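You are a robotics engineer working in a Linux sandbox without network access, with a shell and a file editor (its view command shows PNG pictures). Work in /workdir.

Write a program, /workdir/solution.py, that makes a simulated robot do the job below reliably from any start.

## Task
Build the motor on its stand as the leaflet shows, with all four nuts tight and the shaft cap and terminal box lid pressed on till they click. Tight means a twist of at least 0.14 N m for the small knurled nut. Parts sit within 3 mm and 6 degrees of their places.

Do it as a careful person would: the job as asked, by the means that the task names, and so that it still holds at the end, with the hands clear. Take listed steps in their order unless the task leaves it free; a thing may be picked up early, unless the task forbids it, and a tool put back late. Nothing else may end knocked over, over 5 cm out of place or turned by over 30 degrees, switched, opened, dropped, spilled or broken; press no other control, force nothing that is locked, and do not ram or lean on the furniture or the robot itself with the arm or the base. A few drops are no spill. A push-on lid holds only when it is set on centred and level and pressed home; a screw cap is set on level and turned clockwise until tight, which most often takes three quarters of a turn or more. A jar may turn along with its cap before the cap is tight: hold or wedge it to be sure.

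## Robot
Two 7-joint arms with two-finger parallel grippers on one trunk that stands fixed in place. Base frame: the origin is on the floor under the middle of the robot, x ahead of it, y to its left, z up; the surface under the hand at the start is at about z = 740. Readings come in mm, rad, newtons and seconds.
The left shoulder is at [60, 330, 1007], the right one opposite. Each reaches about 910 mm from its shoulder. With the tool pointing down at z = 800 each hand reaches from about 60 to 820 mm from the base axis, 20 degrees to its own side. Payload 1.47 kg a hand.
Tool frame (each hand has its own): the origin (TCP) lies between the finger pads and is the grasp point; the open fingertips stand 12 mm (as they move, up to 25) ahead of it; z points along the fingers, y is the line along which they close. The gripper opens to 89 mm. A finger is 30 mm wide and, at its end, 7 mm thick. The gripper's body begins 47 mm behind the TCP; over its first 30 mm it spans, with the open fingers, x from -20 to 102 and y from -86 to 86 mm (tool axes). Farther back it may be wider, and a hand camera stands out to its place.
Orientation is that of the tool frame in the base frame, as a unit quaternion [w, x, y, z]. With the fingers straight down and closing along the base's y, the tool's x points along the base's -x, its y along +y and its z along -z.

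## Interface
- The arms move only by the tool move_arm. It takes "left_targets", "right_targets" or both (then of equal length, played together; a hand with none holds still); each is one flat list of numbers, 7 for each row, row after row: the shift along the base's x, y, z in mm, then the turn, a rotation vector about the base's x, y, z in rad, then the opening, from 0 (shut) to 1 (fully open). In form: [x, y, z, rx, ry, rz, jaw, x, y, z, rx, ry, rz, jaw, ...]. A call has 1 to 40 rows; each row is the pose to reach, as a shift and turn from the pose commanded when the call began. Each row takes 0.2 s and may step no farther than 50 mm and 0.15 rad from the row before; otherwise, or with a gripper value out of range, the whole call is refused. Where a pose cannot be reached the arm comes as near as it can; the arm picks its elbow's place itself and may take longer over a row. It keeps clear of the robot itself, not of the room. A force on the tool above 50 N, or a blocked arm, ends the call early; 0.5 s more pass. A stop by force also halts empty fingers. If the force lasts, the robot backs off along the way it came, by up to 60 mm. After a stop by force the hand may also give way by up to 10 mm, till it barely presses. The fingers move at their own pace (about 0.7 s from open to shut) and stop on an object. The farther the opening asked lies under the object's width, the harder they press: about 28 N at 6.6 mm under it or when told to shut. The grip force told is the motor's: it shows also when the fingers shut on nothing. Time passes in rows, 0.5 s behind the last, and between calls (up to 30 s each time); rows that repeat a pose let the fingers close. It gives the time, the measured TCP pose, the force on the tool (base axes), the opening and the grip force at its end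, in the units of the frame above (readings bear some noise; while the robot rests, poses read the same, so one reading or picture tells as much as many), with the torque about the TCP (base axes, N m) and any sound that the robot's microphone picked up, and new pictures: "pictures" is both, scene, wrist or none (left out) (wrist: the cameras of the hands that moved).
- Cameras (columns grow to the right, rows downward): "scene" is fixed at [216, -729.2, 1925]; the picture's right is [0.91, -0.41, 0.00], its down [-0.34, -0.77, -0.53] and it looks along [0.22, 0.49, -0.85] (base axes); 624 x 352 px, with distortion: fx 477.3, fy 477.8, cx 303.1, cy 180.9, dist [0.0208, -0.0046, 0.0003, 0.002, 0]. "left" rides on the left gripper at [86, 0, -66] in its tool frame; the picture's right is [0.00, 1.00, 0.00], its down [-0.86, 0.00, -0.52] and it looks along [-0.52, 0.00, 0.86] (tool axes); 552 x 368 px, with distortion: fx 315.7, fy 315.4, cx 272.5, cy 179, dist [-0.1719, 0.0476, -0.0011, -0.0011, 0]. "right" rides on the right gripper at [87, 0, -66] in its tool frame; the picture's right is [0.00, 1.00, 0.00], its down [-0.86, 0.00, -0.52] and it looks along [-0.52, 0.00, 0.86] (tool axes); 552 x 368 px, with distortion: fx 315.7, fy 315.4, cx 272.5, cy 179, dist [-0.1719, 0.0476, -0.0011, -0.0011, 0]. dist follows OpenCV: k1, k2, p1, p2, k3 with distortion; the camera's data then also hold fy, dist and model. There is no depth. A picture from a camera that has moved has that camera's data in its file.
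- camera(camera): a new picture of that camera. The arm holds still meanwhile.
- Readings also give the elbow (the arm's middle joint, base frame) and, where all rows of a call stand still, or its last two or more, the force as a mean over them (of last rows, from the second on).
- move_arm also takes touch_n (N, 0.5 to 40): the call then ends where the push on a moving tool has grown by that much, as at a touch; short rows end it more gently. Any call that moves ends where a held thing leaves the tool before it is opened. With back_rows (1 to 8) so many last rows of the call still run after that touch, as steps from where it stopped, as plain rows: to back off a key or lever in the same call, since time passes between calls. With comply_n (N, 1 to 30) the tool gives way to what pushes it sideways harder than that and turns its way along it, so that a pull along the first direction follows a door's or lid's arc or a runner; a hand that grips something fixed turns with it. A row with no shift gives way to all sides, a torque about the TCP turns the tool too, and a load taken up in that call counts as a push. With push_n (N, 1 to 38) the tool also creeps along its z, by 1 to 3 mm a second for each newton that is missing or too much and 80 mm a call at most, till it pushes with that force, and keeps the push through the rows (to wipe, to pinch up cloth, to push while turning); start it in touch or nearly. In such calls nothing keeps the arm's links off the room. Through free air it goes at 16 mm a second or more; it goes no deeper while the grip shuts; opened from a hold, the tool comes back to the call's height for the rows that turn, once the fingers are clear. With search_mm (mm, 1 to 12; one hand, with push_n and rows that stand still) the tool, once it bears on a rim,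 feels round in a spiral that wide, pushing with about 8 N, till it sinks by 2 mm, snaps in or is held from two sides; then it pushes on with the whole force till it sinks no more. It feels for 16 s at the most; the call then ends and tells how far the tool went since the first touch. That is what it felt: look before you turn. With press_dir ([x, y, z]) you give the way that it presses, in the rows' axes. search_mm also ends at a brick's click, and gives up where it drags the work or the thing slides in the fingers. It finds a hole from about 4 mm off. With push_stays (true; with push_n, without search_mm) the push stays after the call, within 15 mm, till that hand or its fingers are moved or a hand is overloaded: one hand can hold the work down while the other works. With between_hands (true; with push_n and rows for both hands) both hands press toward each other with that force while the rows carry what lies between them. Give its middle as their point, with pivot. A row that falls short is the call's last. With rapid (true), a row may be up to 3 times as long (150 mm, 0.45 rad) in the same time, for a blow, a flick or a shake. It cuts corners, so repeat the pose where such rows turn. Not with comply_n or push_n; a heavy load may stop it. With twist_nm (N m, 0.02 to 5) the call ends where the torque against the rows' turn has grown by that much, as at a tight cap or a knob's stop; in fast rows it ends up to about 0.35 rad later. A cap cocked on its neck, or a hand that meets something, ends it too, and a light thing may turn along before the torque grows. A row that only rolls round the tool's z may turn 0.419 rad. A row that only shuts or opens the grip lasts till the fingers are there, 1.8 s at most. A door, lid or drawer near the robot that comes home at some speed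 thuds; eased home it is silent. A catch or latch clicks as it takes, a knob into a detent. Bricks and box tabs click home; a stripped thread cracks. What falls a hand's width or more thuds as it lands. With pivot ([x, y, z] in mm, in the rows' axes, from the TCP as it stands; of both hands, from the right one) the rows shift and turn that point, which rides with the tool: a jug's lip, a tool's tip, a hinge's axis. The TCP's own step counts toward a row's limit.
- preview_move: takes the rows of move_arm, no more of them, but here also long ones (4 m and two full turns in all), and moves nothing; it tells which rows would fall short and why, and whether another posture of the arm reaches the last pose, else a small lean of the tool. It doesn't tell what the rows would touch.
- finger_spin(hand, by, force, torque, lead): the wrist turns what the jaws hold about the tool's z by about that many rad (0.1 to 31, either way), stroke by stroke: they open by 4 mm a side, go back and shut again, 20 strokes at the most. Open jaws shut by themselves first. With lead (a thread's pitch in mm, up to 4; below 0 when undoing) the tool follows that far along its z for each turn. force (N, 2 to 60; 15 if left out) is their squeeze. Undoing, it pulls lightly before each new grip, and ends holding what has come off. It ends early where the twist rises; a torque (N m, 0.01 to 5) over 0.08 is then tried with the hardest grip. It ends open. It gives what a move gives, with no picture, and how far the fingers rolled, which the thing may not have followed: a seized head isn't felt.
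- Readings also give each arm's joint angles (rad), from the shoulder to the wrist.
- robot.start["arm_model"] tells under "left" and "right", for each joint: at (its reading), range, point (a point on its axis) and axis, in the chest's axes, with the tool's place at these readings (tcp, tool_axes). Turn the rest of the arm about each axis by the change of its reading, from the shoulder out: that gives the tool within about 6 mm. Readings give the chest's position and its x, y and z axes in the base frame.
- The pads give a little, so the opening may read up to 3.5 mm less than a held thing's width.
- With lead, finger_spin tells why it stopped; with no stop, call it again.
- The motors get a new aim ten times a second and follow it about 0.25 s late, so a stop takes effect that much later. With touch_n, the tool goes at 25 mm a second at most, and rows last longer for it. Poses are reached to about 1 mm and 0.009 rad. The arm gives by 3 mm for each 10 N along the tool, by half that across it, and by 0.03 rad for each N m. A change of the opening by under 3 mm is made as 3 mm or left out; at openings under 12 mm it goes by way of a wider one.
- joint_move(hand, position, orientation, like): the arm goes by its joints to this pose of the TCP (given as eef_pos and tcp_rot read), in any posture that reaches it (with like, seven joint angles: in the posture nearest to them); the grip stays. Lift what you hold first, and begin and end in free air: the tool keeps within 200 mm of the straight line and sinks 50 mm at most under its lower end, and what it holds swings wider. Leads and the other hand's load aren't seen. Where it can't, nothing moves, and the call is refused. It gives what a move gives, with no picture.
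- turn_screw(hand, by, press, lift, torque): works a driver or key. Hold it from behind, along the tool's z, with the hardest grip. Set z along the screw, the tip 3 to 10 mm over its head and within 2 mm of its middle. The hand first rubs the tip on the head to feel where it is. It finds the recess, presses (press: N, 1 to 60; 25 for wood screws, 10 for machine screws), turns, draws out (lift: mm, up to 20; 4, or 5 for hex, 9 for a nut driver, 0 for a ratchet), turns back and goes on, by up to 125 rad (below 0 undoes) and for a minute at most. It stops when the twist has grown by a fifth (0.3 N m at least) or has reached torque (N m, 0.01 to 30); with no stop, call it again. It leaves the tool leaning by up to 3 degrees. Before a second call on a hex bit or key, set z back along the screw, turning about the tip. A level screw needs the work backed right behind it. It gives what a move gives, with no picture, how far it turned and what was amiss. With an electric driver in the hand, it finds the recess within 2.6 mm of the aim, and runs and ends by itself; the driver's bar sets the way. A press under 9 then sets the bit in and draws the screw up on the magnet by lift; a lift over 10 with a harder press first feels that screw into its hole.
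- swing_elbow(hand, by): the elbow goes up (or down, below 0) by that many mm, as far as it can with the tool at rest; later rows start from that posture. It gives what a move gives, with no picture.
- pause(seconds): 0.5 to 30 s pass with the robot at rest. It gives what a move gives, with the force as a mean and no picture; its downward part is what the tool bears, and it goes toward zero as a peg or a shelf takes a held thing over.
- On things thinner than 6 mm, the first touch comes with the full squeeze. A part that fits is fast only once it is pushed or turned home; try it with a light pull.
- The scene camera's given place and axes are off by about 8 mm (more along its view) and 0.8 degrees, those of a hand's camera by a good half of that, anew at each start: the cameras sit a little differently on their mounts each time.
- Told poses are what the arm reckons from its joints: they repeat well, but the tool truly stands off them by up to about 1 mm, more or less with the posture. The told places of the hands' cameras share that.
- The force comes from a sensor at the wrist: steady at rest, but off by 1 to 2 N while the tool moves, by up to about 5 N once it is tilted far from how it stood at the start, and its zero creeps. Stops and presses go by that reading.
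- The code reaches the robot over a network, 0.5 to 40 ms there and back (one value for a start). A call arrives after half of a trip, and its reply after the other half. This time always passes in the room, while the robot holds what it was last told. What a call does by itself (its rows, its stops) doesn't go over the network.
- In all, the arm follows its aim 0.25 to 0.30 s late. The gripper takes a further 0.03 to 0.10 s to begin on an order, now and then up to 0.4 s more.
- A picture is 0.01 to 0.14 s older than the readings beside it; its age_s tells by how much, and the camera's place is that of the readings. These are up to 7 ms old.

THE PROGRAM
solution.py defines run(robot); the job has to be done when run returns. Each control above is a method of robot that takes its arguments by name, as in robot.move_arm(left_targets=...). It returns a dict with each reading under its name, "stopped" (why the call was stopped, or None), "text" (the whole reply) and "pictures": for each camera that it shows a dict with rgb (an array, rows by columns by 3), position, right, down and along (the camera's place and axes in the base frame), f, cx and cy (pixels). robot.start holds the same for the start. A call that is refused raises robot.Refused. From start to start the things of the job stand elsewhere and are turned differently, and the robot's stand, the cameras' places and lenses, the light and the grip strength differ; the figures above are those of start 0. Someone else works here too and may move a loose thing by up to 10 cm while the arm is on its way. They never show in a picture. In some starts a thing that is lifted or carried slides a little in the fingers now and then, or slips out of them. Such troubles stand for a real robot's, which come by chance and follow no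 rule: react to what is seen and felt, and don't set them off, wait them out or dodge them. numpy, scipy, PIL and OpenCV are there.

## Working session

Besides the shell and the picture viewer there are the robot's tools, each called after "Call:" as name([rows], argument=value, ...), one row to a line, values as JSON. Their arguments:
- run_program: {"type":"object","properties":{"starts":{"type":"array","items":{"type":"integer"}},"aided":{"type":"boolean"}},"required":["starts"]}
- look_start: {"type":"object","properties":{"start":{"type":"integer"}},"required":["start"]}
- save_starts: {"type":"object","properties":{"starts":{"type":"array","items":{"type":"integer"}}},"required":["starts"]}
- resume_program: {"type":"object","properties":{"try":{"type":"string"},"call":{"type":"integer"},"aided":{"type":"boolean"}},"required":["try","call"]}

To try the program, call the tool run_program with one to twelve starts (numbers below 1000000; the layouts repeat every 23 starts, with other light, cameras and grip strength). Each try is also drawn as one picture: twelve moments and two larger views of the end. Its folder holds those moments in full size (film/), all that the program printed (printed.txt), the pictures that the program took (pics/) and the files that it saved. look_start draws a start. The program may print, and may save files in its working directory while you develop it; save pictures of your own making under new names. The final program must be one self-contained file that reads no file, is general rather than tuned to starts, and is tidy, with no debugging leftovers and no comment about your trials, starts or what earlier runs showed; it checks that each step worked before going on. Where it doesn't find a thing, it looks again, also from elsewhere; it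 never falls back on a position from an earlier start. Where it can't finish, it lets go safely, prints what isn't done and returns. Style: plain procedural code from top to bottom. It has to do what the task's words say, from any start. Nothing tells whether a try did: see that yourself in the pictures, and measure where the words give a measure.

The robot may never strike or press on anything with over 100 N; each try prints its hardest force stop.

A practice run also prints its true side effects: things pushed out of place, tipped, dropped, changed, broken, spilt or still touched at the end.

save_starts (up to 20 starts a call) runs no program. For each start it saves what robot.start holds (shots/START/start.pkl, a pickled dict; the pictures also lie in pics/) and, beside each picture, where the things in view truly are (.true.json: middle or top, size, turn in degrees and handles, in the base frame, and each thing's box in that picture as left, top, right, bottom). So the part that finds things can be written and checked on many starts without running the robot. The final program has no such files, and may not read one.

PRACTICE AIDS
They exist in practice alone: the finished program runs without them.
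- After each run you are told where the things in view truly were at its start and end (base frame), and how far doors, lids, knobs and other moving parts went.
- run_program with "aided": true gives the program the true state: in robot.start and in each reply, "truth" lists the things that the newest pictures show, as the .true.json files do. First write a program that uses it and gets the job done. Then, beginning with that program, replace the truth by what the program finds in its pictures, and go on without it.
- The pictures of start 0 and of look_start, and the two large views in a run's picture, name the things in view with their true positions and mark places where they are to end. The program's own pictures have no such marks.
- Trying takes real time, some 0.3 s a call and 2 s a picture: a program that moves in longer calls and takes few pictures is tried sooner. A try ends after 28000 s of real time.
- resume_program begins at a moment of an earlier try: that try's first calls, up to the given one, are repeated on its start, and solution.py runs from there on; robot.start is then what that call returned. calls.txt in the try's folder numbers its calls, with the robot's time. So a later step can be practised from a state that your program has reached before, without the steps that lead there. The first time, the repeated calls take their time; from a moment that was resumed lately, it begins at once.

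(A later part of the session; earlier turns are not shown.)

```bash
cd /workdir; cat src/80_handling.py src/90_job.py
```

```text
# ---------------------------------------------------------------- taking the parts

def approach(step):
    """Brings a hand over the step's part, and looks until the part lies where the hand expects it."""
    kind = step.kind
    for _ in range(7):
        if not any(part["kind"] == kind for part in state["parts"]):
            look_everywhere(kind)
        parts = [part for part in state["parts"] if part["kind"] == kind]
        if not parts:
            break
        part = min(parts, key=lambda part: apart(part["pose"][0], placed_at(step)[0]) * (1 + len(part["missed"])))
        if not parts[-1]["missed"] and parts[-1].get("put aside"):
            part = parts[-1]
        name, yaw, pitch, direct = plan_grasp(part, step)
        make_room(name)
        gap, spot = open_gap(kind) if kind == "stator" else 60, spot_under(kind, part["pose"])
        above = np.r_[grip_tips(kind, part["pose"], yaw, pitch)[:2], top_of(kind, part["pose"]) + 32 + abs(pitch) / 4]
        part["missed"].append((yaw, pitch))
        travel(name, within_reach(name, tool_place(above, yaw, pitch, gap), yaw, pitch), yaw, pitch, gap)
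        part["missed"].pop()
        if leans(kind, part["pose"]):
            return part, name, yaw, pitch, direct
        pose, quality = identify(snap(name), kind, spot, 12, part["pose"])
        if quality < 0.2:
            forget_part(part)
            look_near(kind, spot)
            continue
        off, turned = np.linalg.norm(pose[0] - part["pose"][0]), np.degrees(turn_vector(pose[1] @ part["pose"][1].T))
        part["pose"] = pose
        if off < 5 and np.linalg.norm(turned) < 8:
            return part, name, yaw + turned[2], pitch, direct
    raise Trouble("the %s wasn't found" % kind)


def close_on(name, kind, pose):
    """Closes the fingers on a loose part; to pinch a flat washer up, they press on what it lies on."""
    size = PARTS[kind]
    if kind == "washer" and not on_support(kind, pose) and not leans(kind, pose):
        move(name, rest=5, push_n=16)
        reply = move(name, gap=size.width - 3, rest=5, push_n=16)
    else:
        reply = move(name, gap=size.width - size.squeeze, rest=2)
    return -4 < hands[name]["gap"] - size.width < 2.2 and reply[name + "_gripper_force"] >= 1.5


def draw_clear(name, part):
    """Sets the shut fingertips on a part that is hemmed in, and draws it toward the open."""
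    maps, rim = obstacles(loose_things(part) + built_things()), rim_of(MODEL[part["kind"]], part["pose"])
    top = rim[rim[:, 2] > rim[:, 2].max() - 1].mean(0)
    way = min((rz(angle) @ (30, 0, 0) for angle in ANY),
              key=lambda way: sum(crowding(rim + way * share, maps) for share in (0.4, 0.8, 1.4)))
    poses = [(wrist_yaw(name, top, heading(way) + yaw), pitch) for yaw, pitch in grid(QUARTERS, range(-30, 31, 10))]
    yaw, pitch = min(poses, key=lambda pose: awkward(name, top, *pose, 0, 30, maps) + abs(pose[1])
                     + abs(wrap(pose[0] - heading(way), 180)) / 9)
    travel(name, tool_place(top + (0, 0, 30), yaw, pitch, 0), yaw, pitch, 0)
    if shift(name, (0, 0, -38), touch_n=4)["stopped"]:
        shift(name, (0, 0, -2))
        shift(name, way, touch_n=20, step=4)
    rise(name, 50)


def grasp(name, part, yaw, pitch):
    """Goes down round a loose part by touch, grips it and lifts it."""
    hand, kind, pose = hands[name], part["kind"], part["pose"]
    tips = grip_tips(kind, pose, yaw, pitch)
    place = tool_place(tips, yaw, pitch, PARTS[kind].width)
    move(name, gap=open_gap(kind))
    settle(name, place + (0, 0, top_of(kind, pose) + 10 + abs(pitch) / 4 - tips[2]), yaw, pitch)
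    if not move(name, [(place, yaw, pitch)], touch_n=6)["stopped"] and hand["p"][2] > place[2] + 1:
        move(name, [(place, yaw, pitch)], touch_n=6)
    part["missed"].append((yaw, pitch))
    blocked = hand["p"][2] > place[2] + 3
    if blocked or not close_on(name, kind, pose):
        move(name, gap=open_gap(kind), rest=2)
        rise(name, 50)
        if blocked and len(part["missed"]) > 1 and not on_support(kind, pose):
            draw_clear(name, part)
        look_again(kind, spot_under(kind, pose))
        raise Trouble("the fingers didn't get hold of the %s" % kind)
    place, axes = compose(invert((hand["p"], hand["R"])), pose)
    hand.update(held=(place * (1, 0, 1), axes), kind=kind)
    forget_part(part)
    if on_support(kind, pose):
        state["supports"].append((MODEL[SUPPORT[kind][0]], pose))
    rise(name, 55 if kind == "rotor" else 25)


def level_pitch(name):
    return level_of(hands[name]["held"][1])


def place_for(name, foot, yaw, pitch):
    """Where the TCP is when the held part's foot is at this place."""
    return foot - tool_axes(yaw, pitch) @ hands[name]["held"][0]


def foot_height(name):
    return held_pose(name)[0][2] - TABLE


def lower(name, z, push):
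    """Lowers the held part toward z till it meets something, allowing for the arm's give. Gives its foot's height."""
    check_hold(name, shift(name, (0, 0, z - 4 - 0.8 * push - foot_height(name)), touch_n=push, step=4))
    return foot_height(name)


def open_fingers(name):
    move(name, gap=hands[name]["gap"] + 8, rest=2)


def set_down(name, step):
    """Puts the held part aside, to be taken again: upright if the hand can slant so far, else on its side."""
    level = level_pitch(name)
    pitches = [level + turned for turned in (0, -90, 90, -180, 180)]
    pitch = next(pitch for pitch in pitches if LEANED_OVER - 3 < pitch < LEANED_BACK + 3)
    pose, yaw = plan_set_down(name, step, pitch)
    above, z = 55 if step.kind == "rotor" else 30, pose[0][2] - TABLE
    travel(name, place_for(name, pose[0] + (0, 0, above), yaw, pitch), yaw, pitch)
    settle(name, place_for(name, pose[0] + (0, 0, above - 4), yaw, pitch), yaw, pitch)
    if lower(name, z - 5, 4) > z + 24:
        raise Trouble("the %s can't be put down" % step.kind)
    open_fingers(name)
    hands[name]["held"] = None
    note_part(step.kind, pose)
    state["parts"][-1]["put aside"] = True
    rise(name, above + 10)


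# ---------------------------------------------------------------- setting the parts in

def measure_hold(name, view):
    """Finds the part in the fingers anew: where it was gripped, or else slid down and swung round."""
    hand = hands[name]
    kind, level = hand["kind"], rz(hand["yaw"])
    model, pivot, square, long = MODEL[kind], PARTS[kind].tips + 3, kind in SQUARE, kind == "rotor"
    expected = compose(view["tool"], hand["held"])
    pose, share = fit([view], model, expected, (0.1 if long else 0.7, 0.3, 0.1, 0, 0, square), (), level, pivot)
    swings = np.arange(-45, 46) if long else np.arange(-24, 25, 12)
    slid = search(view, model, expected, grid([0], [0], np.arange(-15, 5, 0.5), [0], swings, [0]), level, pivot)
    slid, slid_share = fit([view], model, slid, (0.2, 0.3, 1, 0, 0.5, square), (), level, pivot)
    swung = not long and lean_of(expected[1].T @ slid[1]) > 6
    if slid_share > max(share + 0.2 - 0.06 * apart(pose[0], expected[0]), 0.55 * swung):
        pose = slid
    hand["held"] = compose(invert(view["tool"]), pose)
    if swung and pose is slid:
        raise Trouble("the %s has swung round in the fingers" % kind)


def follow_stand(view, others):
    """Fits the stand's pose anew, for this hand and posture. Gives the share of its edges that were found."""
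    steps = np.arange(-4, 4.1)
    crept = search(view, MODEL["stand"], state["stand"], grid(steps, steps, [0], [0], [0], steps / 2), others=others)
    (stand, share), (crept, crept_share) = (fit([view], MODEL["stand"], pose, (1, 1, 0, 0, 0, 0.5), others)
                                            for pose in (state["stand"], crept))
    state["stand"] = crept if crept_share > share + 0.08 else stand
    return max(share, crept_share)


def find_stand_again(name):
    """Looks from high up for a stand that has been moved."""
    for turned in (30, 150):
        view, old = look_at(name, state["stand"][0] + (0, 0, 55), 400, turned, -12), state["stand"]
        for size, angle, blur in ((110, 32, 2.5), (12, 6, 1.0)):
            steps = np.linspace(-size, size, 45)
            moves = grid(steps, steps, [0], [0], [0], np.linspace(-angle, angle, 11))
            state["stand"] = search(view, MODEL["stand"], state["stand"], moves, others=motor(), blur=blur)
        if follow_stand(view, motor()) > 0.4:
            return
        state["stand"] = old
    raise Trouble("the stand wasn't found")


def line_up(name, step):
    """Brings the held part over its place, looks at both, and lines them up."""
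    hand = hands[name]
    for _ in range(4):
        pitch = level_pitch(name)
        yaw = way_in(name, step, pitch, obstacles(loose_things()))[1]
        travel(name, place_for(name, placed_at(step, step.hover + 3)[0], yaw, pitch), yaw, pitch)
        view = snap(name)
        measure_hold(name, view)
        if follow_stand(view, motor() + [(MODEL[step.kind], held_pose(name))]) < 0.31:
            find_stand_again(name)
        elif abs(level_pitch(name) - pitch) < 6:
            break
    else:
        raise Trouble("the %s can't be lined up" % step.kind)
    if step.kind in SQUARE:
        yaw = hand["yaw"] + wrap(heading(state["stand"][1][:, 0]) - heading(held_pose(name)[1][:, 0]), 90)
    if step.kind == "rotor":
        pitch = level_pitch(name)
    settle(name, place_for(name, placed_at(step, step.hover - 4)[0], yaw, pitch), yaw, pitch)


def feel_in(name, step, sidestep):
    """Lowers the held part by touch. Where it meets a rim, tries again sidestep mm to each side."""
    hand = hands[name]
    middle = hand["p"]
    for angle in range(0, 420 if sidestep else 1, 60):
        if angle:
            rise(name, 5)
            aside = np.r_[middle[:2], hand["p"][2]] + rz(angle) @ (sidestep, 0, 0)
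            settle(name, aside, hand["yaw"], hand["pitch"])
        if lower(name, step.seat, step.push) < step.caught or state["fast"]:
            return True
    return False


def press_home(name, step):
    """Pushes a part that is in the rest of its way, as hard as the grip allows."""
    if step.kind in FASTENED:
        for push in (12, 20):
            if not state["fast"]:
                lower(name, step.seat, push)
    elif foot_height(name) > step.seat + 2:
        lower(name, step.seat, 2 * step.push)


def start_thread(name, step):
    """Gives the nut its first turn under a light push. True if it then holds against a pull."""
    check_hold(name, roll(name, -STROKE, push_n=4))
    start = foot_height(name)
    reply = shift(name, (0, 0, 8), touch_n=6, step=1)
    check_hold(name, reply)
    return bool(reply["stopped"]) and foot_height(name) < min(start + 2.5, step.caught + 1.5)


def screw_down(name, step):
    """Runs the nut down its stud stroke by stroke, and tightens it."""
    hand, width = hands[name], PARTS["nut"].width
    for stroke in range(11):
        roll(name, STROKE, before=width + 8.5)
        if stroke == 0:
            settle(name, tool_place(placed_at(step, 123.5)[0], 0, 0, width), hand["yaw"], 0)
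        if roll(name, -STROKE, before=width - 3.6, twist_nm=0.08)["stopped"]:
            break
    for torque in (0.22, 0.22, 0.18):
        if "torque" in (call("finger_spin", hand=name, by=6.0, lead=1.0, torque=torque)["stopped"] or ""):
            state["fast"] = True
            break
    hand["jaw"] = hand["gap"] / FULL_GAP


def tamp(name, step):
    """Presses a part that was let go above its seat down with the fingertips, till it lies flush or clicks."""
    hand, fastened = hands[name], step.kind in FASTENED
    gap, yaw, pitch = 4 if fastened else 14, hand["yaw"], hand["pitch"]
    top = np.r_[state["released"][1][:2], TABLE + step.seat + PARTS[step.kind].height]
    flush = tool_place(top, yaw, pitch, gap)
    for push in (8, 16, 30):
        move(name, [(flush + (0, 0, 14), yaw, pitch)], step=15)
        move(name, gap=gap)
        move(name, [(flush - (0, 0, 4 + 0.8 * push), yaw, pitch)], touch_n=push, step=4)
        if state["fast"] if fastened else hand["p"][2] < flush[2] + 1.5:
            break
    rise(name, 12)
    move(name, gap=open_gap(step.kind))


def set_in(name, step):
    """Lowers the held part into its place, makes it fast and lets go of it."""
    for sidestep in (0, 0, 1.6, 3.0):
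        line_up(name, step)
        if feel_in(name, step, sidestep) and (step.kind != "nut" or start_thread(name, step)):
            break
        rise(name, step.hover - foot_height(name))
    else:
        raise Trouble("the %s doesn't go in" % step.kind)
    if step.kind == "nut":
        release(name)
        screw_down(name, step)
        open_fingers(name)
        return
    press_home(name, step)
    loose = not state["fast"] if step.kind in FASTENED else step.kind == "bearing" and foot_height(name) > step.seat + 2
    release(name)
    open_fingers(name)
    if loose:
        tamp(name, step)


def find_in_place(name, step):
    """Looks at the step's place from above. Gives the part's pose there, if any, and whether that is its seat."""
    hand, part, model = hands[name], PARTS[step.kind], MODEL[step.kind]
    tips = placed_at(step, max(step.hover + part.tips, step.seat + part.height + 25))[0]
    yaw, pitch = hand["yaw"], hand["pitch"]
    travel(name, within_reach(name, tool_place(tips, yaw, pitch, hand["gap"]), yaw, pitch), yaw, pitch, within=np.inf)
    view, goal, others, square = snap(name), placed_at(step), built_things(), step.kind in SQUARE
    follow_stand(view, motor() + [(model, goal)])
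    goal = placed_at(step)
    share = fit([view], model, goal, (0.5, 0.5, 0.3, 0, 0, 2 * square), others)[1]
    aside = np.arange(-6, 7, 1.5) if step.hover < 100 else [0]
    pose = search(view, model, goal, grid(aside, aside, np.arange(2, step.hover - step.seat - 9, 0.7), [0], [0], [0]),
                  others=others)
    pose, high_share = fit([view], model, pose, (0.3, 0.3, 2, 3, 3, 2 * square), others)
    if high_share > max(share + 0.15, 0.72 if step.kind == "washer" else 0.4) and pose[0][2] > goal[0][2] + 3:
        return pose, False
    return (goal, True) if share > 0.25 or step.kind == "washer" else (None, False)


def out_of_reach():
    """By how much the farthest place that needs an upright hand lies beyond both arms' reach."""
    places = [placed_at(step, step.hover + PARTS[step.kind].tips + 28)[0]
              for step in STEPS if not PARTS[step.kind].pitch]
    return max(min(stretch(name, place, 0, 0) for name in hands) for place in places) - REACH


def slide_stand(name, way):
    """Takes the empty stand by its bearing seat, with one finger behind it, and slides it along way."""
    hand, stand = hands[name], state["stand"]
    across = heading(way) + wrap(heading(stand[1][:, 0]) - heading(way), 90)
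    yaw = min((wrist_yaw(name, stand[0], across + side) for side in (90, -90)),
              key=lambda yaw: strain(name, stand[0], yaw, 0) + turning(name, stand[0], yaw))
    make_room(name)
    travel(name, tool_place(stand[0] + (0, 0, 100), yaw, 0, 40), yaw, 0, 46)
    if follow_stand(snap(name), ()) < 0.4:
        return
    settle(name, tool_place(state["stand"][0] + (0, 0, 72), yaw, 0, 40), yaw, 0)
    if not shift(name, (0, 0, -21), touch_n=8)["stopped"]:
        move(name, gap=25, rest=2)
        start = hand["p"]
        shift(name, way, touch_n=38, step=4)
        state["stand"] = state["stand"][0] + (hand["p"] - start) * (1, 1, 0), state["stand"][1]
        move(name, gap=46, rest=2)
    rise(name, 50)


def draw_stand_near():
    """Where the far studs are out of reach, slides the stand toward an arm, by 4 cm at the most."""
    home, free = state["stand"][0], obstacles(loose_things())[0]
    name = nearer_hand(home)
    inward = unit((shoulder(name) - home) * (1, 1, 0))
    for _ in range(3):
        (place, axes), beyond = state["stand"], out_of_reach()
        if beyond < 3:
            break
        base = grid(np.linspace(-100, 100, 41), np.linspace(-65, 65, 27), [0]) @ axes.T + place
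        ways = [home + length * rz(angle) @ inward - place
                for length, angle in grid(range(6, 41, 2), range(-30, 31, 10))]
        slide_stand(name, min(ways, key=lambda way: 10 * abs(beyond + 10 - way @ inward)
                              + crowding(base + way, [free, 0 * free])))
        if follow_stand(snap(name), ()) < 0.45:
            find_stand_again(name)


# ---------------------------------------------------------------- the job

def free_hands(step):
    """After something went wrong: puts a held part aside, and draws empty fingers up and out."""
    for name, hand in hands.items():
        if hand["held"]:
            set_down(name, step)
        elif hand["p"][2] < TABLE + OVERHEAD - 20:
            open_fingers(name)
            rise(name, 50)


def follow_up(step):
    """Sees to a part that has left a hand, on purpose or not. True if it sits fast in its place."""
    name, place = state["released"]
    pose, seated = find_in_place(name, step) if apart(place, placed_at(step)[0]) < 10 else (None, False)
    if seated and (state["fast"] or step.kind not in FASTENED):
        return True
    state["fast"] = False
    if pose and step.kind == "nut":
        yaw = way_in(name, step, 0, obstacles(loose_things()))[1] - STROKE
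        travel(name, tool_place(placed_at(step, 145)[0], yaw, 0, 30), yaw, 0, 30)
        screw_down(name, step)
        open_fingers(name)
        return False
    state["released"] = None
    if pose:
        note_part(step.kind, (pose[0], rz(heading(pose[1][:, 0]))))
    else:
        look_near(step.kind, place)
    return False


def bring(step):
    """Takes the step's part to its place, or else to where it can be taken better."""
    part, name, yaw, pitch, direct = approach(step)
    grasp(name, part, yaw, pitch)
    if direct:
        set_in(name, step)
    else:
        set_down(name, step)


def do_step(step):
    state.update(released=None, fast=False)
    troubles, pending = [], False
    for _ in range(36):
        try:
            if pending:
                free_hands(step)
            pending = False
            if not state["released"]:
                bring(step)
            elif follow_up(step):
                return
        except Trouble as trouble:
            troubles.append(trouble)
            pending = True
            if len(troubles) > 12 or str(troubles).count("wasn't found") > 1:
                raise
    raise Trouble("the %s didn't get into its place" % step.kind)


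def begin(robot):
    state.clear()
    state.update(robot=robot, done=0, parts=[], supports=[], fast=False)
    for name in ("right", "left"):
        hands[name] = dict(offset=np.zeros(3), aim=tool_axes(0, 0), yaw=0.0, pitch=0.0, jaw=1.0, held=None,
                           mount=upright(0, 0, 0))
    read(robot.start)
    for name in hands:
        unwind(name)
    survey()
    draw_stand_near()


def run(robot):
    try:
        begin(robot)
        for step in STEPS[state["done"]:]:
            do_step(step)
            state["done"] += 1
    except Trouble as trouble:
        print("Not done: %s (%s)." % (", ".join(step.kind for step in STEPS[state["done"]:]), trouble))
        with suppress(Trouble):
            free_hands(STEPS[state["done"]])
    for name in hands:
        with suppress(Trouble):
            park(name)
```

```bash
cd /workdir; cat src/dev.py; cat tmp/inject.py; cat tmp/mk.sh; cat tmp/ed1.py; cat tmp/lg.py
```

```text
# ---- development hooks
import pickle, os, sys, time, glob, traceback
np.set_printoptions(suppress=True, precision=1, linewidth=200)
cv2.setNumThreads(1)
DEV=dict(calls=0,truth=[],t=0.,wall=time.time(),n=0)
NAMES={'motor flange stand':'stand','preload washer':'washer','ball bearing':'bearing','fan motor stator':'stator','cage rotor':'rotor','brass spacer':'spacer','rear end shield':'shield','shaft seal':'seal','cooling fan':'fan','run capacitor':'capacitor','small knurled nut':'nut','terminal box lid':'lid','shaft cap':'cap'}
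LOG=open('log.txt','w',buffering=1);os.makedirs('dbg',exist_ok=True)
def log(*a): print(f"[{DEV['calls']} t{DEV['t']:.0f} w{time.time()-DEV['wall']:.0f}]",*a,file=LOG)
def who(depth=2):
    f=sys._getframe(depth);out=[]
    while f and len(out)<2:
        n=f.f_code.co_name
        if n not in('call','move','shift','g','w','<listcomp>','<genexpr>','fit_','snap','snap_'): out.append(n)
        f=f.f_back
    return '<'.join(out)
def extra(r):
    return ' | '.join(l for l in r['text'].split('\n') if not any(k in l for k in('_eef_pos','_tcp_rot','_joint angles','_elbow','chest','_force:','_ft_torque','_finger_gap','joints allow','time_s','mean force')))[:260]
class Wrap:
    def __init__(s, robot): s.r=robot; s.start=robot.start; s.Refused=robot.Refused
    def __getattr__(s, k):
        f=getattr(s.r,k)
        def g(**kw):
            try: r=f(**kw)
            except Exception as e: log('REFUSED',k,who(1),e,{a:np.round(b,2)[:14].tolist() for a,b in kw.items() if 'targets' in a});raise
            if time.time()-DEV['wall']>DEV.get('cap',5400): log('WALL CAP');raise SystemError('cap')
            DEV['calls']+=1;DEV['t']=r.get('time_s',DEV['t'])
            if r.get('truth'): DEV['truth']=r['truth']
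            if k!='camera':
                n=kw.get('hand') or ('left' if 'left_targets' in kw else 'right');p=np.array(r[n+'_eef_pos']);gap=r[n+'_finger_gap']
                read(r);log(n[0].upper(),who(1),k if k!='move_arm' else len(kw[n+'_targets'])//7,'p',p,f"tip {p[2]-TABLE-tip_reach(gap):.1f} yaw {hands[n]['yaw']:.0f}/{hands[n]['pitch']:.0f} gap {gap} {r[n+'_gripper_force']:.0f}N F",np.array(r[n+'_force']),'T',r[n+'_ft_torque'],'j1,7',np.array(r[n+'_joint angles'])[[0,6]],extra(r))
            return r
        return g
def overlay(tag,view,model,pose,others):
    u=edges_in(view,model,pose,others)[1];sc=2
    im=cv2.resize(view['rgb'][:,:,::-1],None,fx=sc,fy=sc,interpolation=cv2.INTER_CUBIC)
    for q in u: cv2.circle(im,tuple(int(t) for t in ((q+.5)*sc-.5)*16),7,(0,255,255),-1,cv2.LINE_AA,4)
    DEV['n']+=1;cv2.imwrite(f"dbg/{DEV['calls']:04d}_{tag}_{DEV['n']}.jpg",im[::-1,::-1])
def kind_of(model): return next((k for k,m in MODEL.items() if m[0] is model[0]),'?')
def truth_near(kind,p):
    T=[t for t in DEV['truth'] if NAMES.get(t['name'])==kind]
    if not T: return ''
    t=min(T,key=lambda t:np.linalg.norm((t['centre']-p)[:2]))
    return f"TRUE-est {(t['centre']-p)[:2]} z {t['foot_top_z'][0]-TABLE:.0f} tilt {t['tilt']} yaw {t['yaw']}"
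def show_pose(kind,v,out,pose):
    off=np.array([2.1,0,0])*(kind=='stand')
    return f"mv {(out[0]-pose[0])@v['tool'][1]} z {out[0][2]-TABLE:.1f} lean {lean_of(out[1]):.1f} yaw {heading(out[1][:,0]):.1f} at {out[0][:2]} "+truth_near(kind,(middle_of(kind,out) if kind in PARTS else out[0])+out[1]@off)
_fit=fit
def fit_(views,model,pose,spread,others=(),*a,**k):
    out,share=_fit(views,model,pose,spread,others,*a,**k);w=who(1);kind=kind_of(model)
    if 'slide_to_fit' not in w and 'refined' not in w:
        v=views[0]
        log(f"  fit {w} {kind} q {share:.2f} n {len(edges_in(v,model,out,others)[0])}",show_pose(kind,v,out,pose))
        if 'follow_stand' not in w: overlay(w.split('<')[0]+'_'+kind,v,model,out,others)
    return out,share
fit=fit_
_identify=identify
def identify(view,kind,spot,within,expected=None):
    out,q=_identify(view,kind,spot,within,expected)
    if not expected: return out,q
    log(f"  identify {kind} q {q:.2f} col {colour_share(view,kind,out):.2f}",show_pose(kind,view,out,expected or (spot,None)))
    overlay('identify_'+kind,view,loose_model(kind,out),out,());return out,q
_fit_fallen=fit_fallen
def fit_fallen(views,kind,spot,others):
    t=time.process_time();out,q=_fit_fallen(views,kind,spot,others)
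    log(f"  EXAMINE {kind} spot {spot} q {q:.2f} {time.process_time()-t:.0f}s top {heading(out[1][:,2]):.0f} mid {middle_of(kind,out)}",show_pose(kind,views[0],out,(spot,None)))
    ims=[]
    for v in views:
        u=np.clip(project(v,middle_of(kind,out)[None])[0].astype(int),0,(551,367));h=int(np.clip(PARTS[kind].radius*2.5,50,100));sc=150/h
        im=cv2.resize(cv2.copyMakeBorder(v['rgb'][:,:,::-1],200,200,200,200,0)[u[1]+200-h:u[1]+200+h,u[0]+200-h:u[0]+200+h],(300,300),interpolation=cv2.INTER_CUBIC)
        for p in edges_in(v,loose_model(kind,out),out,others)[1][::2]: cv2.circle(im,tuple(int(x) for x in (p-u+h+.5)*sc*16),8,(0,255,255),-1,cv2.LINE_AA,4)
        ims.append(im[::-1,::-1])
    cv2.imwrite(f"dbg/{DEV['calls']:04d}_examine_{kind}.jpg",np.hstack(ims))
    return out,q
_snap=snap
def snap_(name):
    v=_snap(name);h=hands[name]
    pickle.dump(dict(view={k:x for k,x in v.items() if k not in('rgb','image')},png=cv2.imencode('.png',v['rgb'])[1],hand=h,truth=DEV['truth'],who=who(1),
        state={k:state.get(k) for k in('stand','done','parts','supports','fast','released')}),open(f"dbg/{DEV['calls']:04d}.pkl",'wb'))
    return v
snap=snap_
def traced(fn,show):
    def w(*a,**k):
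        try: out=fn(*a,**k)
        except Trouble as e: log('!!',fn.__name__,'TROUBLE',e);raise
        log('**',fn.__name__,show(out,*a));return out
    return w
plan_grasp=traced(plan_grasp,lambda o,p,s:f"{p['kind']} {p['pose'][0]} -> {o[0]} {o[1]:.0f} {o[2]} {o[3]}")
plan_set_down=traced(plan_set_down,lambda o,*a:f"{o[0][0]} tilt {tilt_of(o[0])} yaw {o[1]:.0f}")
calibrate=traced(calibrate,lambda o,n,*a:f"{n} {o[0][0]} {heading(o[0][1][:,0]):.1f} q {o[1]:.2f} {hands[n]['mount'][0]}")
find_stand=traced(find_stand,lambda o,*a:round(o[0],2))
add_parts=traced(add_parts,lambda o,*a:' '.join(f"{p['kind']}{p['pose'][0][:2].round()}" for p in state['parts'])+' MISSING '+str([k for k in PARTS if missing(k)]))
find_in_place=traced(find_in_place,lambda o,n,s:f"{s.kind} {o[0] and round(o[0][0][2]-TABLE,1)} {o[1]} fast {state['fast']}")
measure_hold=traced(measure_hold,lambda o,n,v:f"held {hands[n]['held'][0]} level {level_pitch(n):.1f}")
stray_spots=traced(stray_spots,lambda o,v,k,*a:f"{k} {[list(np.round(q)) for q in o[:5]]}")
lower=traced(lower,lambda o,n,z,f:f"{hands[n]['kind']} foot {o:.1f}")
start_thread=traced(start_thread,lambda o,n,s:f"{o} foot {foot_height(n):.1f}")
for _n in 'draw_clear approach grasp set_in set_down free_hands follow_up look_near look_everywhere'.split(): globals()[_n]=traced(globals()[_n],lambda *a:'')
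START=int(os.getcwd().split('_start')[-1])
if os.path.exists('/workdir/tmp/inject.py'): exec(open('/workdir/tmp/inject.py').read())
_tamp=tamp
def tamp(name,step):
    snap(name);log('** before tamp',truth_near(step.kind,placed_at(step)[0]));_tamp(name,step)
find_stand_again=traced(find_stand_again,lambda *a:state['stand'][0])
_do_step=do_step
def do_step(step):
    pickle.dump(dict(hands=hands,state={k:v for k,v in state.items() if k!='robot'},calls=DEV['calls']),open(f"ck_{DEV['t']:.1f}.pkl",'wb'))
    if state['done']>=DEV.get('stop',99): raise SystemError('stop')
    log('=== STEP',state['done'],step.kind)
    try: _do_step(step)
    except Trouble as e:
        log('FAILED STEP',step.kind,e);print('FAILED STEP',step.kind,e)
        if not DEV.get('goon') or step.kind in('stator','rotor','shield'): raise
        with suppress(Trouble): free_hands(step)
_begin=begin
def begin(robot):
    if robot.start['time_s']<1: return _begin(robot)
    start=os.getcwd().split('_start')[-1]
    d=pickle.load(open(min(sorted(glob.glob(f"/workdir/runs/*_start{start}/ck_*.pkl")),key=lambda f:abs(float(f.split('ck_')[1][:-4])-robot.start['time_s'])),'rb'))
    hands.update(d['hands']);state.update(d['state'],robot=robot);DEV.update(calls=d['calls'],t=robot.start['time_s']);read(robot.start)
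_run=run
def run(robot):
    try: _run(Wrap(robot))
    except SystemError: pass
    except Exception: log(traceback.format_exc());print('CRASH',traceback.format_exc()[-200:])
    log('END',state.get('done'))
import random
RND=random.Random(START)
DEV['goon']=True;DEV['cap']=6300
DROPS={i:RND.random() for i,s in enumerate(STEPS) if RND.random()<(0.45 if s.kind=='nut' else 0.7)}
_travel=travel;_call=call
def call(control,**kw):
    if 'openlast' in DEV:
        key=[k for k in kw if 'targets' in k][0];rows=np.array(kw[key]).reshape(-1,7)
        rows[-3:,6]=DEV.pop('openlast');kw[key]=rows.ravel().tolist()
    return _call(control,**kw)
def travel(name,place,yaw,pitch,gap=None,within=8.):
    h=hands[name]
    if h['held'] and state['done'] in DROPS:
        f=DROPS.pop(state['done'])
        R=route(name,place,yaw,pitch,25.)
        if len(R)>3:
            P=np.array([h['p']]+[r[0] for r in R]);S=np.cumsum(np.linalg.norm(np.diff(P,axis=0),axis=1))
            D=60+f*(min(450,S[-1]-10)-60);k=int(np.searchsorted(S,D))
            if k>8: move(name,R[:k-4],step=28)
            DEV['openlast']=min(h['gap']+8,88.8)/88.8
            move(name,R[(k-4 if k>8 else 0):k+1],step=28)
            p=held_pose(name)[0];log('INJECT TROUBLE drop',h['kind'],f'h{p[2]-740:.0f} s{apart(p,state["stand"][0]):.0f}')
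            check_hold(name,move(name,gap=h['jaw']*FULL_GAP,rest=2))
    return _travel(name,place,yaw,pitch,gap,within)
_bring=bring
def bring(step):
    DEV['br',state['done']]=DEV.get(('br',state['done']),0)+1
    if DEV['br',state['done']]>(14 if step.kind=='washer' else 8): raise Trouble("dev limit wasn't found wasn't found")
    _bring(step)
#!/bin/bash
cd /workdir/src; cat "$@" > /workdir/solution.py; python3 -m py_compile /workdir/solution.py
import re
def sub(f,a,b,n=1):
    p='/workdir/src/'+f;s=open(p).read()
    assert s.count(a)>=1,(f,a)
    assert n==0 or s.count(a)==n,(f,a,s.count(a))
    open(p,'w').write(s.replace(a,b))
import sys,re,glob
run,start,a,b=sys.argv[1],sys.argv[2],int(sys.argv[3]),int(sys.argv[4])
flt=sys.argv[5] if len(sys.argv)>5 else None
for l in open(glob.glob(f'/workdir/runs/{run}_start{start}')[0]+'/log.txt'):
    m=re.match(r'\[(\d+) t\d+ w\d+\]',l)
    if not m:
        print(l.rstrip()[:200]);continue
    if not a<=int(m.group(1))<=b: continue
    if flt and not re.search(flt,l): continue
    l=m.group(1)+l[m.end():].rstrip()
    l=re.sub(r' T \[.*?\] j1,7 \[.*?\]','',l); l=re.sub(r'\s+',' ',l).replace('[ ','[').replace(' ]',']')
    l=l.replace('the force on the tool changed by as much as was asked','TOUCH').replace('moved(tool)','mv').replace('intool col','col').replace('<do_step','')
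    l=re.sub(r'; the commanded pose now li.*','',l);l=re.sub(r'stopped in row (\d+) \(\w+ hand\):',r'@\1',l)
    if 'add_parts' in l: l=l.split()[0]+' add_parts MISSING'+l.split('MISSING')[1]
    print(l[:210])
```

```bash
cd /workdir; for s in 310 311 312 313 314 315 316 317 318 319 320 321; do echo "== $s: $(tail -1 runs/032_start$s/log.txt | cut -c1-150)"; cat runs/032_start$s/printed.txt 2>/dev/null | cut -c1-200 | head -8; done; free -m; df -h /workdir | tail -1; du -sh runs
```

```text
== 310: [34 t69 w106] L travel<travel 8 p [ 454.6  494.6 1041.3] tip 289.2 yaw 54/-20 gap 88.8 0N F [-0.2 -0.1  0. ] T [0.02, -0.04, -0.01] j1,7 [ 0.4 -2.8] 
== 311: [320 t905 w1767] END 3
FAILED STEP rotor dev limit wasn't found wasn't found
Not done: rotor, spacer, bearing, shield, nut, nut, nut, nut, seal, fan, cap, lid, capacitor (dev limit wasn't found wasn't found).
== 312: [861 t2070 w3726] END 16
FAILED STEP spacer the spacer wasn't found
FAILED STEP cap dev limit wasn't found wasn't found
== 313: [773 t1828 w3028] END 16
FAILED STEP nut the nut wasn't found
FAILED STEP fan dev limit wasn't found wasn't found
== 314: [643 t1884 w2700] END 3
FAILED STEP rotor the rotor wasn't found
Not done: rotor, spacer, bearing, shield, nut, nut, nut, nut, seal, fan, cap, lid, capacitor (the rotor wasn't found).
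== 315: [753 t2083 w2962] END 3
FAILED STEP washer the fingers didn't get hold of the washer
FAILED STEP rotor the rotor can't be put down
Not done: rotor, spacer, bearing, shield, nut, nut, nut, nut, seal, fan, cap, lid, capacitor (the rotor can't be put down).
== 316: [914 t2259 w3670] END 16
FAILED STEP washer the left hand didn't get to where it was sent
FAILED STEP cap the left hand didn't get to where it was sent
== 317: [772 t2060 w2886] END 3
FAILED STEP washer the washer slipped out of the fingers
FAILED STEP rotor dev limit wasn't found wasn't found
Not done: rotor, spacer, bearing, shield, nut, nut, nut, nut, seal, fan, cap, lid, capacitor (dev limit wasn't found wasn't found).
== 318: [337 t1065 w1874] END 3
FAILED STEP rotor the rotor wasn't found
Not done: rotor, spacer, bearing, shield, nut, nut, nut, nut, seal, fan, cap, lid, capacitor (the rotor wasn't found).
== 319: [35 t72 w704] ** add_parts stator[506. 183.] shield[ 435. -200.] rotor[527. 315.] fan[ 479. -351.] washer[385. 184.] lid[ 687. -134.] bearing[352. 344
== 320: [34 t65 w110] L travel<travel 8 p [ 493.1  448.1 1040.2] tip 288.1 yaw 46/-20 gap 88.8 0N F [0.  0.2 0.4] T [-0.02, -0.02, 0.01] j1,7 [ 0.5 -2.8] 
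== 321: [1113 t2614 w4580] END 16
FAILED STEP lid dev limit wasn't found wasn't found
FAILED STEP capacitor dev limit wasn't found wasn't found
               total        used        free      shared  buff/cache   available
Mem:            3987         458        3102          13         705        3529
Swap:              0           0           0
/dev/vda        252G  8.2G   73G  11% /
6.7G	runs
```

```bash
cd /workdir; grep -n "add_parts\|plan_set_down\|STEP\|TROUBLE" runs/032_start313/log.txt | cut -c1-330 | head -70
```

```text
23:[35 t66 w433] ** add_parts stator[356. 353.] shield[ 472. -258.] rotor[520. 213.] fan[ 382. -413.] washer[344.  70.] lid[ 369. -185.] bearing[383. -66.] bearing[347. 183.] capacitor[ 651. -141.] nut[ 603. -212.] nut[314. -43.] nut[ 299. -205.] nut[ 546. -457.] cap[ 281. -126.] seal[ 526. -369.] spacer[434. 341.] MISSING []
24:[35 t66 w445] === STEP 0 washer
37:[44 t88 w475] INJECT TROUBLE drop washer h134 s1
39:[45 t89 w477] !! set_in TROUBLE the washer slipped out of the fingers
50:[49 t94 w765] === STEP 1 bearing
64:[59 t146 w806] INJECT TROUBLE drop bearing h130 s22
66:[60 t147 w807] !! set_in TROUBLE the bearing slipped out of the fingers
72:[66 t158 w818] ** add_parts stator[356. 353.] shield[ 472. -258.] rotor[520. 213.] fan[ 382. -413.] lid[ 369. -185.] bearing[347. 183.] capacitor[ 651. -141.] nut[ 603. -212.] nut[314. -43.] nut[ 299. -205.] nut[ 546. -457.] cap[ 281. -126.] seal[ 526. -369.] spacer[434. 341.] bearing[408. -55.] MISSING []
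113:[88 t196 w862] === STEP 2 stator
126:[97 t222 w894] INJECT TROUBLE drop stator h99 s341
128:[98 t223 w896] !! set_in TROUBLE the stator slipped out of the fingers
134:[104 t237 w916] ** add_parts shield[ 472. -258.] rotor[520. 213.] fan[ 382. -413.] lid[ 369. -185.] bearing[347. 183.] capacitor[ 651. -141.] nut[ 603. -212.] nut[314. -43.] nut[ 299. -205.] nut[ 546. -457.] cap[ 281. -126.] seal[ 526. -369.] spacer[434. 341.] stator[387. 276.] MISSING []
166:[118 t266 w965] === STEP 3 rotor
179:[127 t284 w987] INJECT TROUBLE drop rotor h70 s218
181:[128 t285 w988] !! set_in TROUBLE the rotor slipped out of the fingers
185:[132 t296 w1002] ** add_parts shield[ 472. -258.] fan[ 382. -413.] lid[ 369. -185.] bearing[347. 183.] capacitor[ 651. -141.] nut[ 603. -212.] nut[314. -43.] nut[ 299. -205.] nut[ 546. -457.] cap[ 281. -126.] seal[ 526. -369.] spacer[434. 341.] rotor[519. 214.] MISSING []
237:[156 t343 w1077] === STEP 4 spacer
250:[165 t362 w1098] INJECT TROUBLE drop spacer h69 s221
252:[166 t364 w1099] !! set_in TROUBLE the spacer slipped out of the fingers
258:[172 t378 w1116] ** add_parts shield[ 472. -258.] fan[ 382. -413.] lid[ 369. -185.] bearing[347. 183.] capacitor[ 651. -141.] nut[ 603. -212.] nut[314. -43.] nut[ 299. -205.] nut[ 546. -457.] cap[ 281. -126.] seal[ 526. -369.] spacer[428. 215.] MISSING []
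293:[189 t412 w1163] === STEP 5 bearing
306:[198 t432 w1185] INJECT TROUBLE drop bearing h178 s23
308:[199 t433 w1187] !! set_in TROUBLE the bearing slipped out of the fingers
316:[207 t460 w1213] ** add_parts shield[ 472. -258.] fan[ 382. -413.] lid[ 369. -185.] capacitor[ 651. -141.] nut[ 603. -212.] nut[314. -43.] nut[ 299. -205.] nut[ 546. -457.] cap[ 281. -126.] seal[ 526. -369.] bearing[431. -27.] MISSING []
348:[221 t489 w1259] === STEP 6 shield
360:[229 t504 w1278] INJECT TROUBLE drop shield h41 s173
362:[230 t506 w1279] !! set_in TROUBLE the shield slipped out of the fingers
368:[236 t517 w1292] ** add_parts fan[ 382. -413.] capacitor[ 651. -141.] nut[ 603. -212.] nut[314. -43.] nut[ 299. -205.] nut[ 546. -457.] cap[ 281. -126.] seal[ 526. -369.] shield[ 406. -210.] MISSING ['lid']
377:[242 t534 w1312] ** add_parts fan[ 382. -413.] capacitor[ 651. -141.] nut[ 603. -212.] nut[314. -43.] nut[ 299. -205.] nut[ 546. -457.] cap[ 281. -126.] seal[ 526. -369.] shield[ 409. -207.] lid[ 218. -164.] MISSING []
397:[258 t566 w1344] ** add_parts fan[ 382. -413.] capacitor[ 651. -141.] nut[ 603. -212.] nut[314. -43.] nut[ 299. -205.] nut[ 546. -457.] cap[ 281. -126.] seal[ 526. -369.] shield[ 404. -205.] lid[ 218. -164.] MISSING []
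404:[264 t585 w1374] !! grasp TROUBLE the fingers didn't get hold of the shield
417:[272 t614 w1400] ** plan_set_down [ 416. -260.  740.] tilt 0 yaw -225
454:[292 t653 w1456] === STEP 7 nut
504:[326 t766 w1661] === STEP 8 nut
511:[333 t788 w1684] ** add_parts fan[ 382. -413.] capacitor[ 651. -141.] nut[ 299. -205.] nut[ 546. -457.] cap[ 281. -126.] seal[ 526. -369.] lid[ 218. -164.] nut[327. -94.] MISSING []
528:[343 t809 w1711] ** plan_set_down [340. 188. 740.] tilt 0 yaw -75
588:[385 t938 w1969] === STEP 9 nut
603:[396 t962 w1993] INJECT TROUBLE drop nut h122 s91
605:[397 t964 w1994] !! set_in TROUBLE the nut slipped out of the fingers
613:[405 t981 w2007] ** add_parts fan[ 382. -413.] capacitor[ 651. -141.] nut[ 546. -457.] cap[ 281. -126.] seal[ 526. -369.] lid[ 218. -164.] nut[ 410. -110.] MISSING []
630:[414 t1003 w2028] ** plan_set_down [ 356. -184.  740.] tilt 0 yaw -90
657:[435 t1057 w2084] ** add_parts fan[ 382. -413.] capacitor[ 651. -141.] nut[ 546. -457.] cap[ 281. -126.] seal[ 526. -369.] lid[ 218. -164.] nut[ 350. -188.] MISSING []
668:[443 t1078 w2103] ** add_parts fan[ 382. -413.] capacitor[ 651. -141.] nut[ 546. -457.] cap[ 281. -126.] seal[ 526. -369.] lid[ 218. -164.] nut[ 352. -188.] MISSING []
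671:[443 t1078 w2103] !! approach TROUBLE the nut wasn't found
681:[451 t1100 w2127] ** add_parts fan[ 382. -413.] capacitor[ 651. -141.] nut[ 546. -457.] cap[ 281. -126.] seal[ 526. -369.] lid[ 218. -164.] nut[ 352. -188.] MISSING []
692:[459 t1121 w2150] ** add_parts fan[ 382. -413.] capacitor[ 651. -141.] nut[ 546. -457.] cap[ 281. -126.] seal[ 526. -369.] lid[ 218. -164.] nut[ 363. -185.] MISSING []
708:[471 t1153 w2186] ** add_parts fan[ 382. -413.] capacitor[ 651. -141.] nut[ 546. -457.] cap[ 281. -126.] seal[ 526. -369.] lid[ 218. -164.] nut[ 352. -187.] MISSING []
711:[471 t1153 w2186] !! approach TROUBLE the nut wasn't found
712:[471 t1153 w2186] FAILED STEP nut the nut wasn't found
714:[471 t1153 w2186] === STEP 10 nut
723:[479 t1173 w2209] ** add_parts fan[ 382. -413.] capacitor[ 651. -141.] nut[ 546. -457.] cap[ 281. -126.] seal[ 526. -369.] lid[ 218. -164.] MISSING []
740:[490 t1195 w2233] INJECT TROUBLE drop nut h34 s228
742:[491 t1196 w2234] !! set_in TROUBLE the nut slipped out of the fingers
748:[497 t1208 w2246] ** add_parts fan[ 382. -413.] capacitor[ 651. -141.] cap[ 281. -126.] seal[ 526. -369.] lid[ 218. -164.] nut[ 579. -303.] MISSING []
800:[530 t1316 w2481] === STEP 11 seal
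812:[538 t1331 w2495] INJECT TROUBLE drop seal h34 s185
814:[539 t1332 w2496] !! set_in TROUBLE the seal slipped out of the fingers
820:[545 t1347 w2509] ** add_parts fan[ 382. -413.] capacitor[ 651. -141.] cap[ 281. -126.] lid[ 218. -164.] seal[ 565. -284.] MISSING []
852:[559 t1374 w2542] === STEP 12 fan
866:[569 t1392 w2560] INJECT TROUBLE drop fan h54 s161
868:[570 t1394 w2561] !! set_in TROUBLE the fan slipped out of the fingers
874:[576 t1408 w2573] ** add_parts capacitor[ 651. -141.] cap[ 281. -126.] lid[ 218. -164.] MISSING ['fan']
894:[591 t1451 w2613] ** plan_set_down [ 356. -220.  740.] tilt 0 yaw 30
918:[612 t1495 w2655] ** add_parts capacitor[ 651. -141.] cap[ 281. -126.] lid[ 218. -164.] fan[ 358. -217.] MISSING []
925:[618 t1512 w2675] !! grasp TROUBLE the fingers didn't get hold of the fan
938:[626 t1532 w2689] ** plan_set_down [ 368. -236.  740.] tilt 0 yaw -255
962:[647 t1569 w2726] ** add_parts capacitor[ 651. -141.] cap[ 281. -126.] lid[ 218. -164.] fan[ 369. -233.] MISSING []
969:[653 t1585 w2745] !! grasp TROUBLE the fingers didn't get hold of the fan
984:[663 t1606 w2764] ** plan_set_down [ 372. -244.  740.] tilt 0 yaw -255
1004:[680 t1639 w2796] ** add_parts capacitor[ 651. -141.] cap[ 281. -126.] lid[ 218. -164.] fan[ 372. -241.] MISSING []
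```

```bash
cd /workdir; grep -n "STEP\|TROUBLE" runs/032_start321/log.txt | cut -c1-130 | tail -32 | head -22; echo; grep -h "close_on" runs/032_start31[1-8]/log.txt runs/032_start321/log.txt -A0 | grep -B0 " 5 p" | sed 's/.*close_on<grasp//' | cut -c1-150 | head -60
```

```text
514:[389 t971 w1697] INJECT TROUBLE drop bearing h102 s123
516:[390 t972 w1698] !! set_in TROUBLE the bearing slipped out of the fingers
556:[412 t1018 w1756] === STEP 6 shield
569:[421 t1036 w1780] INJECT TROUBLE drop shield h131 s93
571:[422 t1038 w1782] !! set_in TROUBLE the shield slipped out of the fingers
612:[445 t1083 w1854] === STEP 7 nut
629:[457 t1108 w1884] INJECT TROUBLE drop nut h34 s208
631:[458 t1110 w1886] !! set_down TROUBLE the nut slipped out of the fingers
735:[530 t1306 w2222] === STEP 8 nut
785:[564 t1413 w2492] === STEP 9 nut
838:[601 t1536 w2737] === STEP 10 nut
887:[634 t1642 w2983] === STEP 11 seal
916:[648 t1669 w3032] === STEP 12 fan
928:[656 t1686 w3051] INJECT TROUBLE drop fan h141 s98
930:[657 t1687 w3053] !! set_in TROUBLE the fan slipped out of the fingers
971:[680 t1732 w3117] === STEP 13 cap
1002:[696 t1761 w3164] === STEP 14 lid
1014:[704 t1779 w3183] INJECT TROUBLE drop lid h90 s78
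1016:[705 t1780 w3184] !! set_in TROUBLE the lid slipped out of the fingers
1048:[729 t1830 w3247] !! grasp TROUBLE the fingers didn't get hold of the lid
1068:[746 t1880 w3314] !! grasp TROUBLE the fingers didn't get hold of the lid
1094:[768 t1946 w3412] !! grasp TROUBLE the fingers didn't get hold of the lid

 5 p [460.5  53.  765.5] tip 1.6 yaw -31/-8 gap 39.6 2N F [-6.  -5.4 15.6] T [-0.07, -0.25, -0.37] j1,7 [ 0.9 -2.1] 
 5 p [461.6  52.3 768.1] tip 3.2 yaw -31/-8 gap 26.0 0N F [-0.2 -0.2 -0.3] T [0.02, -0.03, -0.02] j1,7 [ 0.9 -2.1] stopped in row 4 (right hand): the 
--
 5 p [465.5  56.5 766. ] tip 2.0 yaw -60/-8 gap 39.3 3N F [-2.3 -2.3 16.5] T [-0.36, 0.19, 0.02] j1,7 [ 1.2 -1.8] stops so far: 1, the hardest at 50 N
 5 p [466.4  56.4 767.8] tip 2.9 yaw -60/-8 gap 26.0 1N F [-0.8 -1.   3.7] T [-0.08, 0.07, 0.0] j1,7 [ 1.2 -1.8] stops so far: 1, the hardest at 50 N 
--
 5 p [462.8  47.4 765.8] tip 1.9 yaw 30/-8 gap 39.6 2N F [-3.5  0.1 13.9] T [0.2, 0.19, 0.08] j1,7 [ 0.8 -2.3] stops so far: 1, the hardest at 50 N
 5 p [463.6  47.8 767.4] tip 2.6 yaw 30/-8 gap 27.6 18N F [-3.8  0.6 17.2] T [0.39, 0.19, 0.06] j1,7 [ 0.8 -2.3] stops so far: 1, the hardest at 50 N
--
 5 p [439.8 146.1 765.5] tip 1.7 yaw 255/8 gap 40.5 3N F [-3.3  2.  16.7] T [0.22, 0.21, 0.05] j1,7 [-0.   1.6] 
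 5 p [439.8 146.3 766.6] tip 1.8 yaw 255/8 gap 28.0 4N F [-2.1  0.8 14. ] T [0.13, 0.12, 0.07] j1,7 [-0.   1.6] 
--
 5 p [566.5 124.9 765.8] tip 1.5 yaw 288/-8 gap 35.1 0N F [-3.   1.6 12.9] T [-0.32, 0.14, -0.01] j1,7 [0.8 2.1] stops so far: 1, the hardest at 50 N
 5 p [567.7 124.8 766.3] tip 1.5 yaw 288/-8 gap 27.6 18N F [-3.7  3.3 16.9] T [-0.37, 0.29, -0.08] j1,7 [0.8 2.1] stops so far: 1, the hardest at 50 N
--
 5 p [565.2 126.2 765.7] tip 1.4 yaw 285/-7 gap 36.0 2N F [-2.5  4.1 15.3] T [-0.39, 0.44, -0.03] j1,7 [0.5 2.3] stops so far: 1, the hardest at 50 N
 5 p [564.9 123.5 766.8] tip 1.9 yaw 285/-7 gap 26.0 1N F [-1.4  1.5  2.5] T [-0.21, 0.21, 0.0] j1,7 [0.5 2.3] stops so far: 1, the hardest at 50 N | 
--
 5 p [575.  196.4 765.5] tip 1.6 yaw 240/8 gap 39.6 2N F [-1.9  1.9 14.8] T [0.26, 0.15, 0.14] j1,7 [0.3 1.1] 
 5 p [574.1 197.6 767. ] tip 2.2 yaw 240/8 gap 27.6 15N F [-4.7  2.3 16.2] T [0.2, 0.22, 0.04] j1,7 [0.3 1.1] 
--
 5 p [567.7 195.4 765.5] tip 1.6 yaw 225/8 gap 40.0 2N F [-1.6  1.2 14.7] T [0.23, 0.13, 0.13] j1,7 [0.2 0.9] 
 5 p [567.5 197.3 767.7] tip 2.8 yaw 225/8 gap 26.0 1N F [-0.1  0.1  1.6] T [-0.01, 0.08, 0.01] j1,7 [0.2 0.9] stopped in row 2 (left hand): the held 
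--
 5 p [574.8 203.8 765.2] tip 1.3 yaw 255/-8 gap 40.0 2N F [-0.5 -0.3 12.5] T [-0.15, 0.12, 0.0] j1,7 [0.3 1.8] 
 5 p [575.7 202.6 767.9] tip 3.1 yaw 255/-8 gap 26.4 1N F [-1.4  0.1  4.2] T [0.0, 0.21, 0.01] j1,7 [0.3 1.8] stopped in row 3 (left hand): the held t
--
 5 p [574.  193.6 766.4] tip 2.0 yaw 255/7 gap 34.4 3N F [-2.6  2.6 16.6] T [0.41, 0.21, 0.11] j1,7 [0.2 1.4] 
 5 p [574.8 192.9 766.9] tip 2.1 yaw 255/7 gap 27.6 17N F [-2.   2.5 16.6] T [0.12, 0.25, 0.01] j1,7 [0.2 1.4] 
--
 5 p [570.3 192.6 765.5] tip 1.6 yaw 225/8 gap 39.6 2N F [-2.2  0.9 14. ] T [0.24, 0.04, 0.01] j1,7 [0.2 0.9] 
 5 p [571.2 192.8 766.9] tip 2.1 yaw 225/8 gap 28.0 18N F [-4.5  2.  17.6] T [0.02, -0.02, 0.03] j1,7 [0.2 0.9] 
--
 5 p [572.8 189.2 766.1] tip 1.8 yaw 225/8 gap 36.0 2N F [-3.8  0.9 16.4] T [0.26, 0.17, 0.05] j1,7 [0.2 0.9] 
 5 p [574.2 190.4 767.5] tip 2.6 yaw 225/7 gap 25.6 0N F [-0.4  0.1  2.4] T [0.02, 0.06, 0.02] j1,7 [0.2 0.9] stopped in row 4 (left hand): the held t
--
 5 p [580.4 196.4 766.2] tip 2.0 yaw 255/-8 gap 37.2 5N F [-2.9  0.8 15. ] T [-0.12, 0.31, -0.04] j1,7 [0.3 1.8] 
 5 p [580.4 196.1 768.1] tip 3.2 yaw 255/-7 gap 26.0 0N F [0.7 0.7 1.8] T [-0.05, 0.1, 0.01] j1,7 [0.3 1.8] stopped in row 4 (left hand): the held thi
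--
 5 p [579.2 186.2 765.5] tip 1.5 yaw 255/8 gap 38.8 8N F [-5.4  2.  17.8] T [0.31, 0.61, 0.1] j1,7 [0.2 1.4] 
 5 p [579.4 185.9 766.5] tip 1.7 yaw 255/7 gap 27.6 18N F [-3.6  2.  16.2] T [0.17, 0.22, 0.03] j1,7 [0.2 1.4] 
--
 5 p [575.7 184.6 766.4] tip 2.0 yaw 225/8 gap 34.8 3N F [-5.1  0.9 15. ] T [0.09, 0.1, 0.11] j1,7 [0.2 0.9] 
 5 p [576.2 185.5 766.8] tip 2.0 yaw 225/8 gap 27.6 17N F [-3.1  1.5 14.8] T [0.24, 0.17, 0.05] j1,7 [0.2 0.9] 
--
 5 p [576.4 184.3 765.4] tip 1.5 yaw 240/8 gap 39.6 2N F [-2.1  1.2 14.8] T [0.15, 0.18, 0.03] j1,7 [0.2 1.2] 
 5 p [575.4 185.  766.9] tip 2.1 yaw 240/8 gap 27.6 17N F [-5.3  3.2 16.1] T [0.14, 0.19, 0.06] j1,7 [0.2 1.2] 
--
 5 p [575.8 184.6 765.1] tip 1.2 yaw 225/7 gap 40.0 2N F [-3.1  0.5 14.9] T [0.18, 0.18, 0.03] j1,7 [0.2 1. ] 
 5 p [576.8 185.1 766.8] tip 2.0 yaw 225/7 gap 27.6 18N F [-1.8  0.9 15.9] T [0.19, 0.24, 0.03] j1,7 [0.2 1. ] 
--
 5 p [576.5 183.5 766.6] tip 2.2 yaw 240/8 gap 34.4 4N F [-3.8  1.9 16.8] T [0.3, 0.3, 0.03] j1,7 [0.2 1.2] 
 5 p [577.5 183.5 767. ] tip 2.2 yaw 240/8 gap 27.6 17N F [-1.   1.7 15.2] T [0.23, 0.25, 0.01] j1,7 [0.2 1.2] 
--
 5 p [467.9  96.3 766. ] tip 1.7 yaw 270/8 gap 35.7 2N F [-1.9  3.6 14. ] T [0.29, 0.09, -0.03] j1,7 [0.6 1.8] 
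 5 p [467.2  96.  766.5] tip 1.7 yaw 270/8 gap 27.6 18N F [-3.9  2.8 15.4] T [0.18, 0.23, 0.04] j1,7 [0.6 1.8] 
--
 5 p [469.2  96.2 765.8] tip 1.5 yaw 270/8 gap 36.0 0N F [-0.7  2.4 11.3] T [0.23, 0.07, -0.05] j1,7 [0.5 1.8] 
 5 p [469.   95.5 766.5] tip 1.7 yaw 270/8 gap 27.6 17N F [-3.8  2.5 15.8] T [0.19, 0.19, 0.03] j1,7 [0.5 1.8] 
--
```

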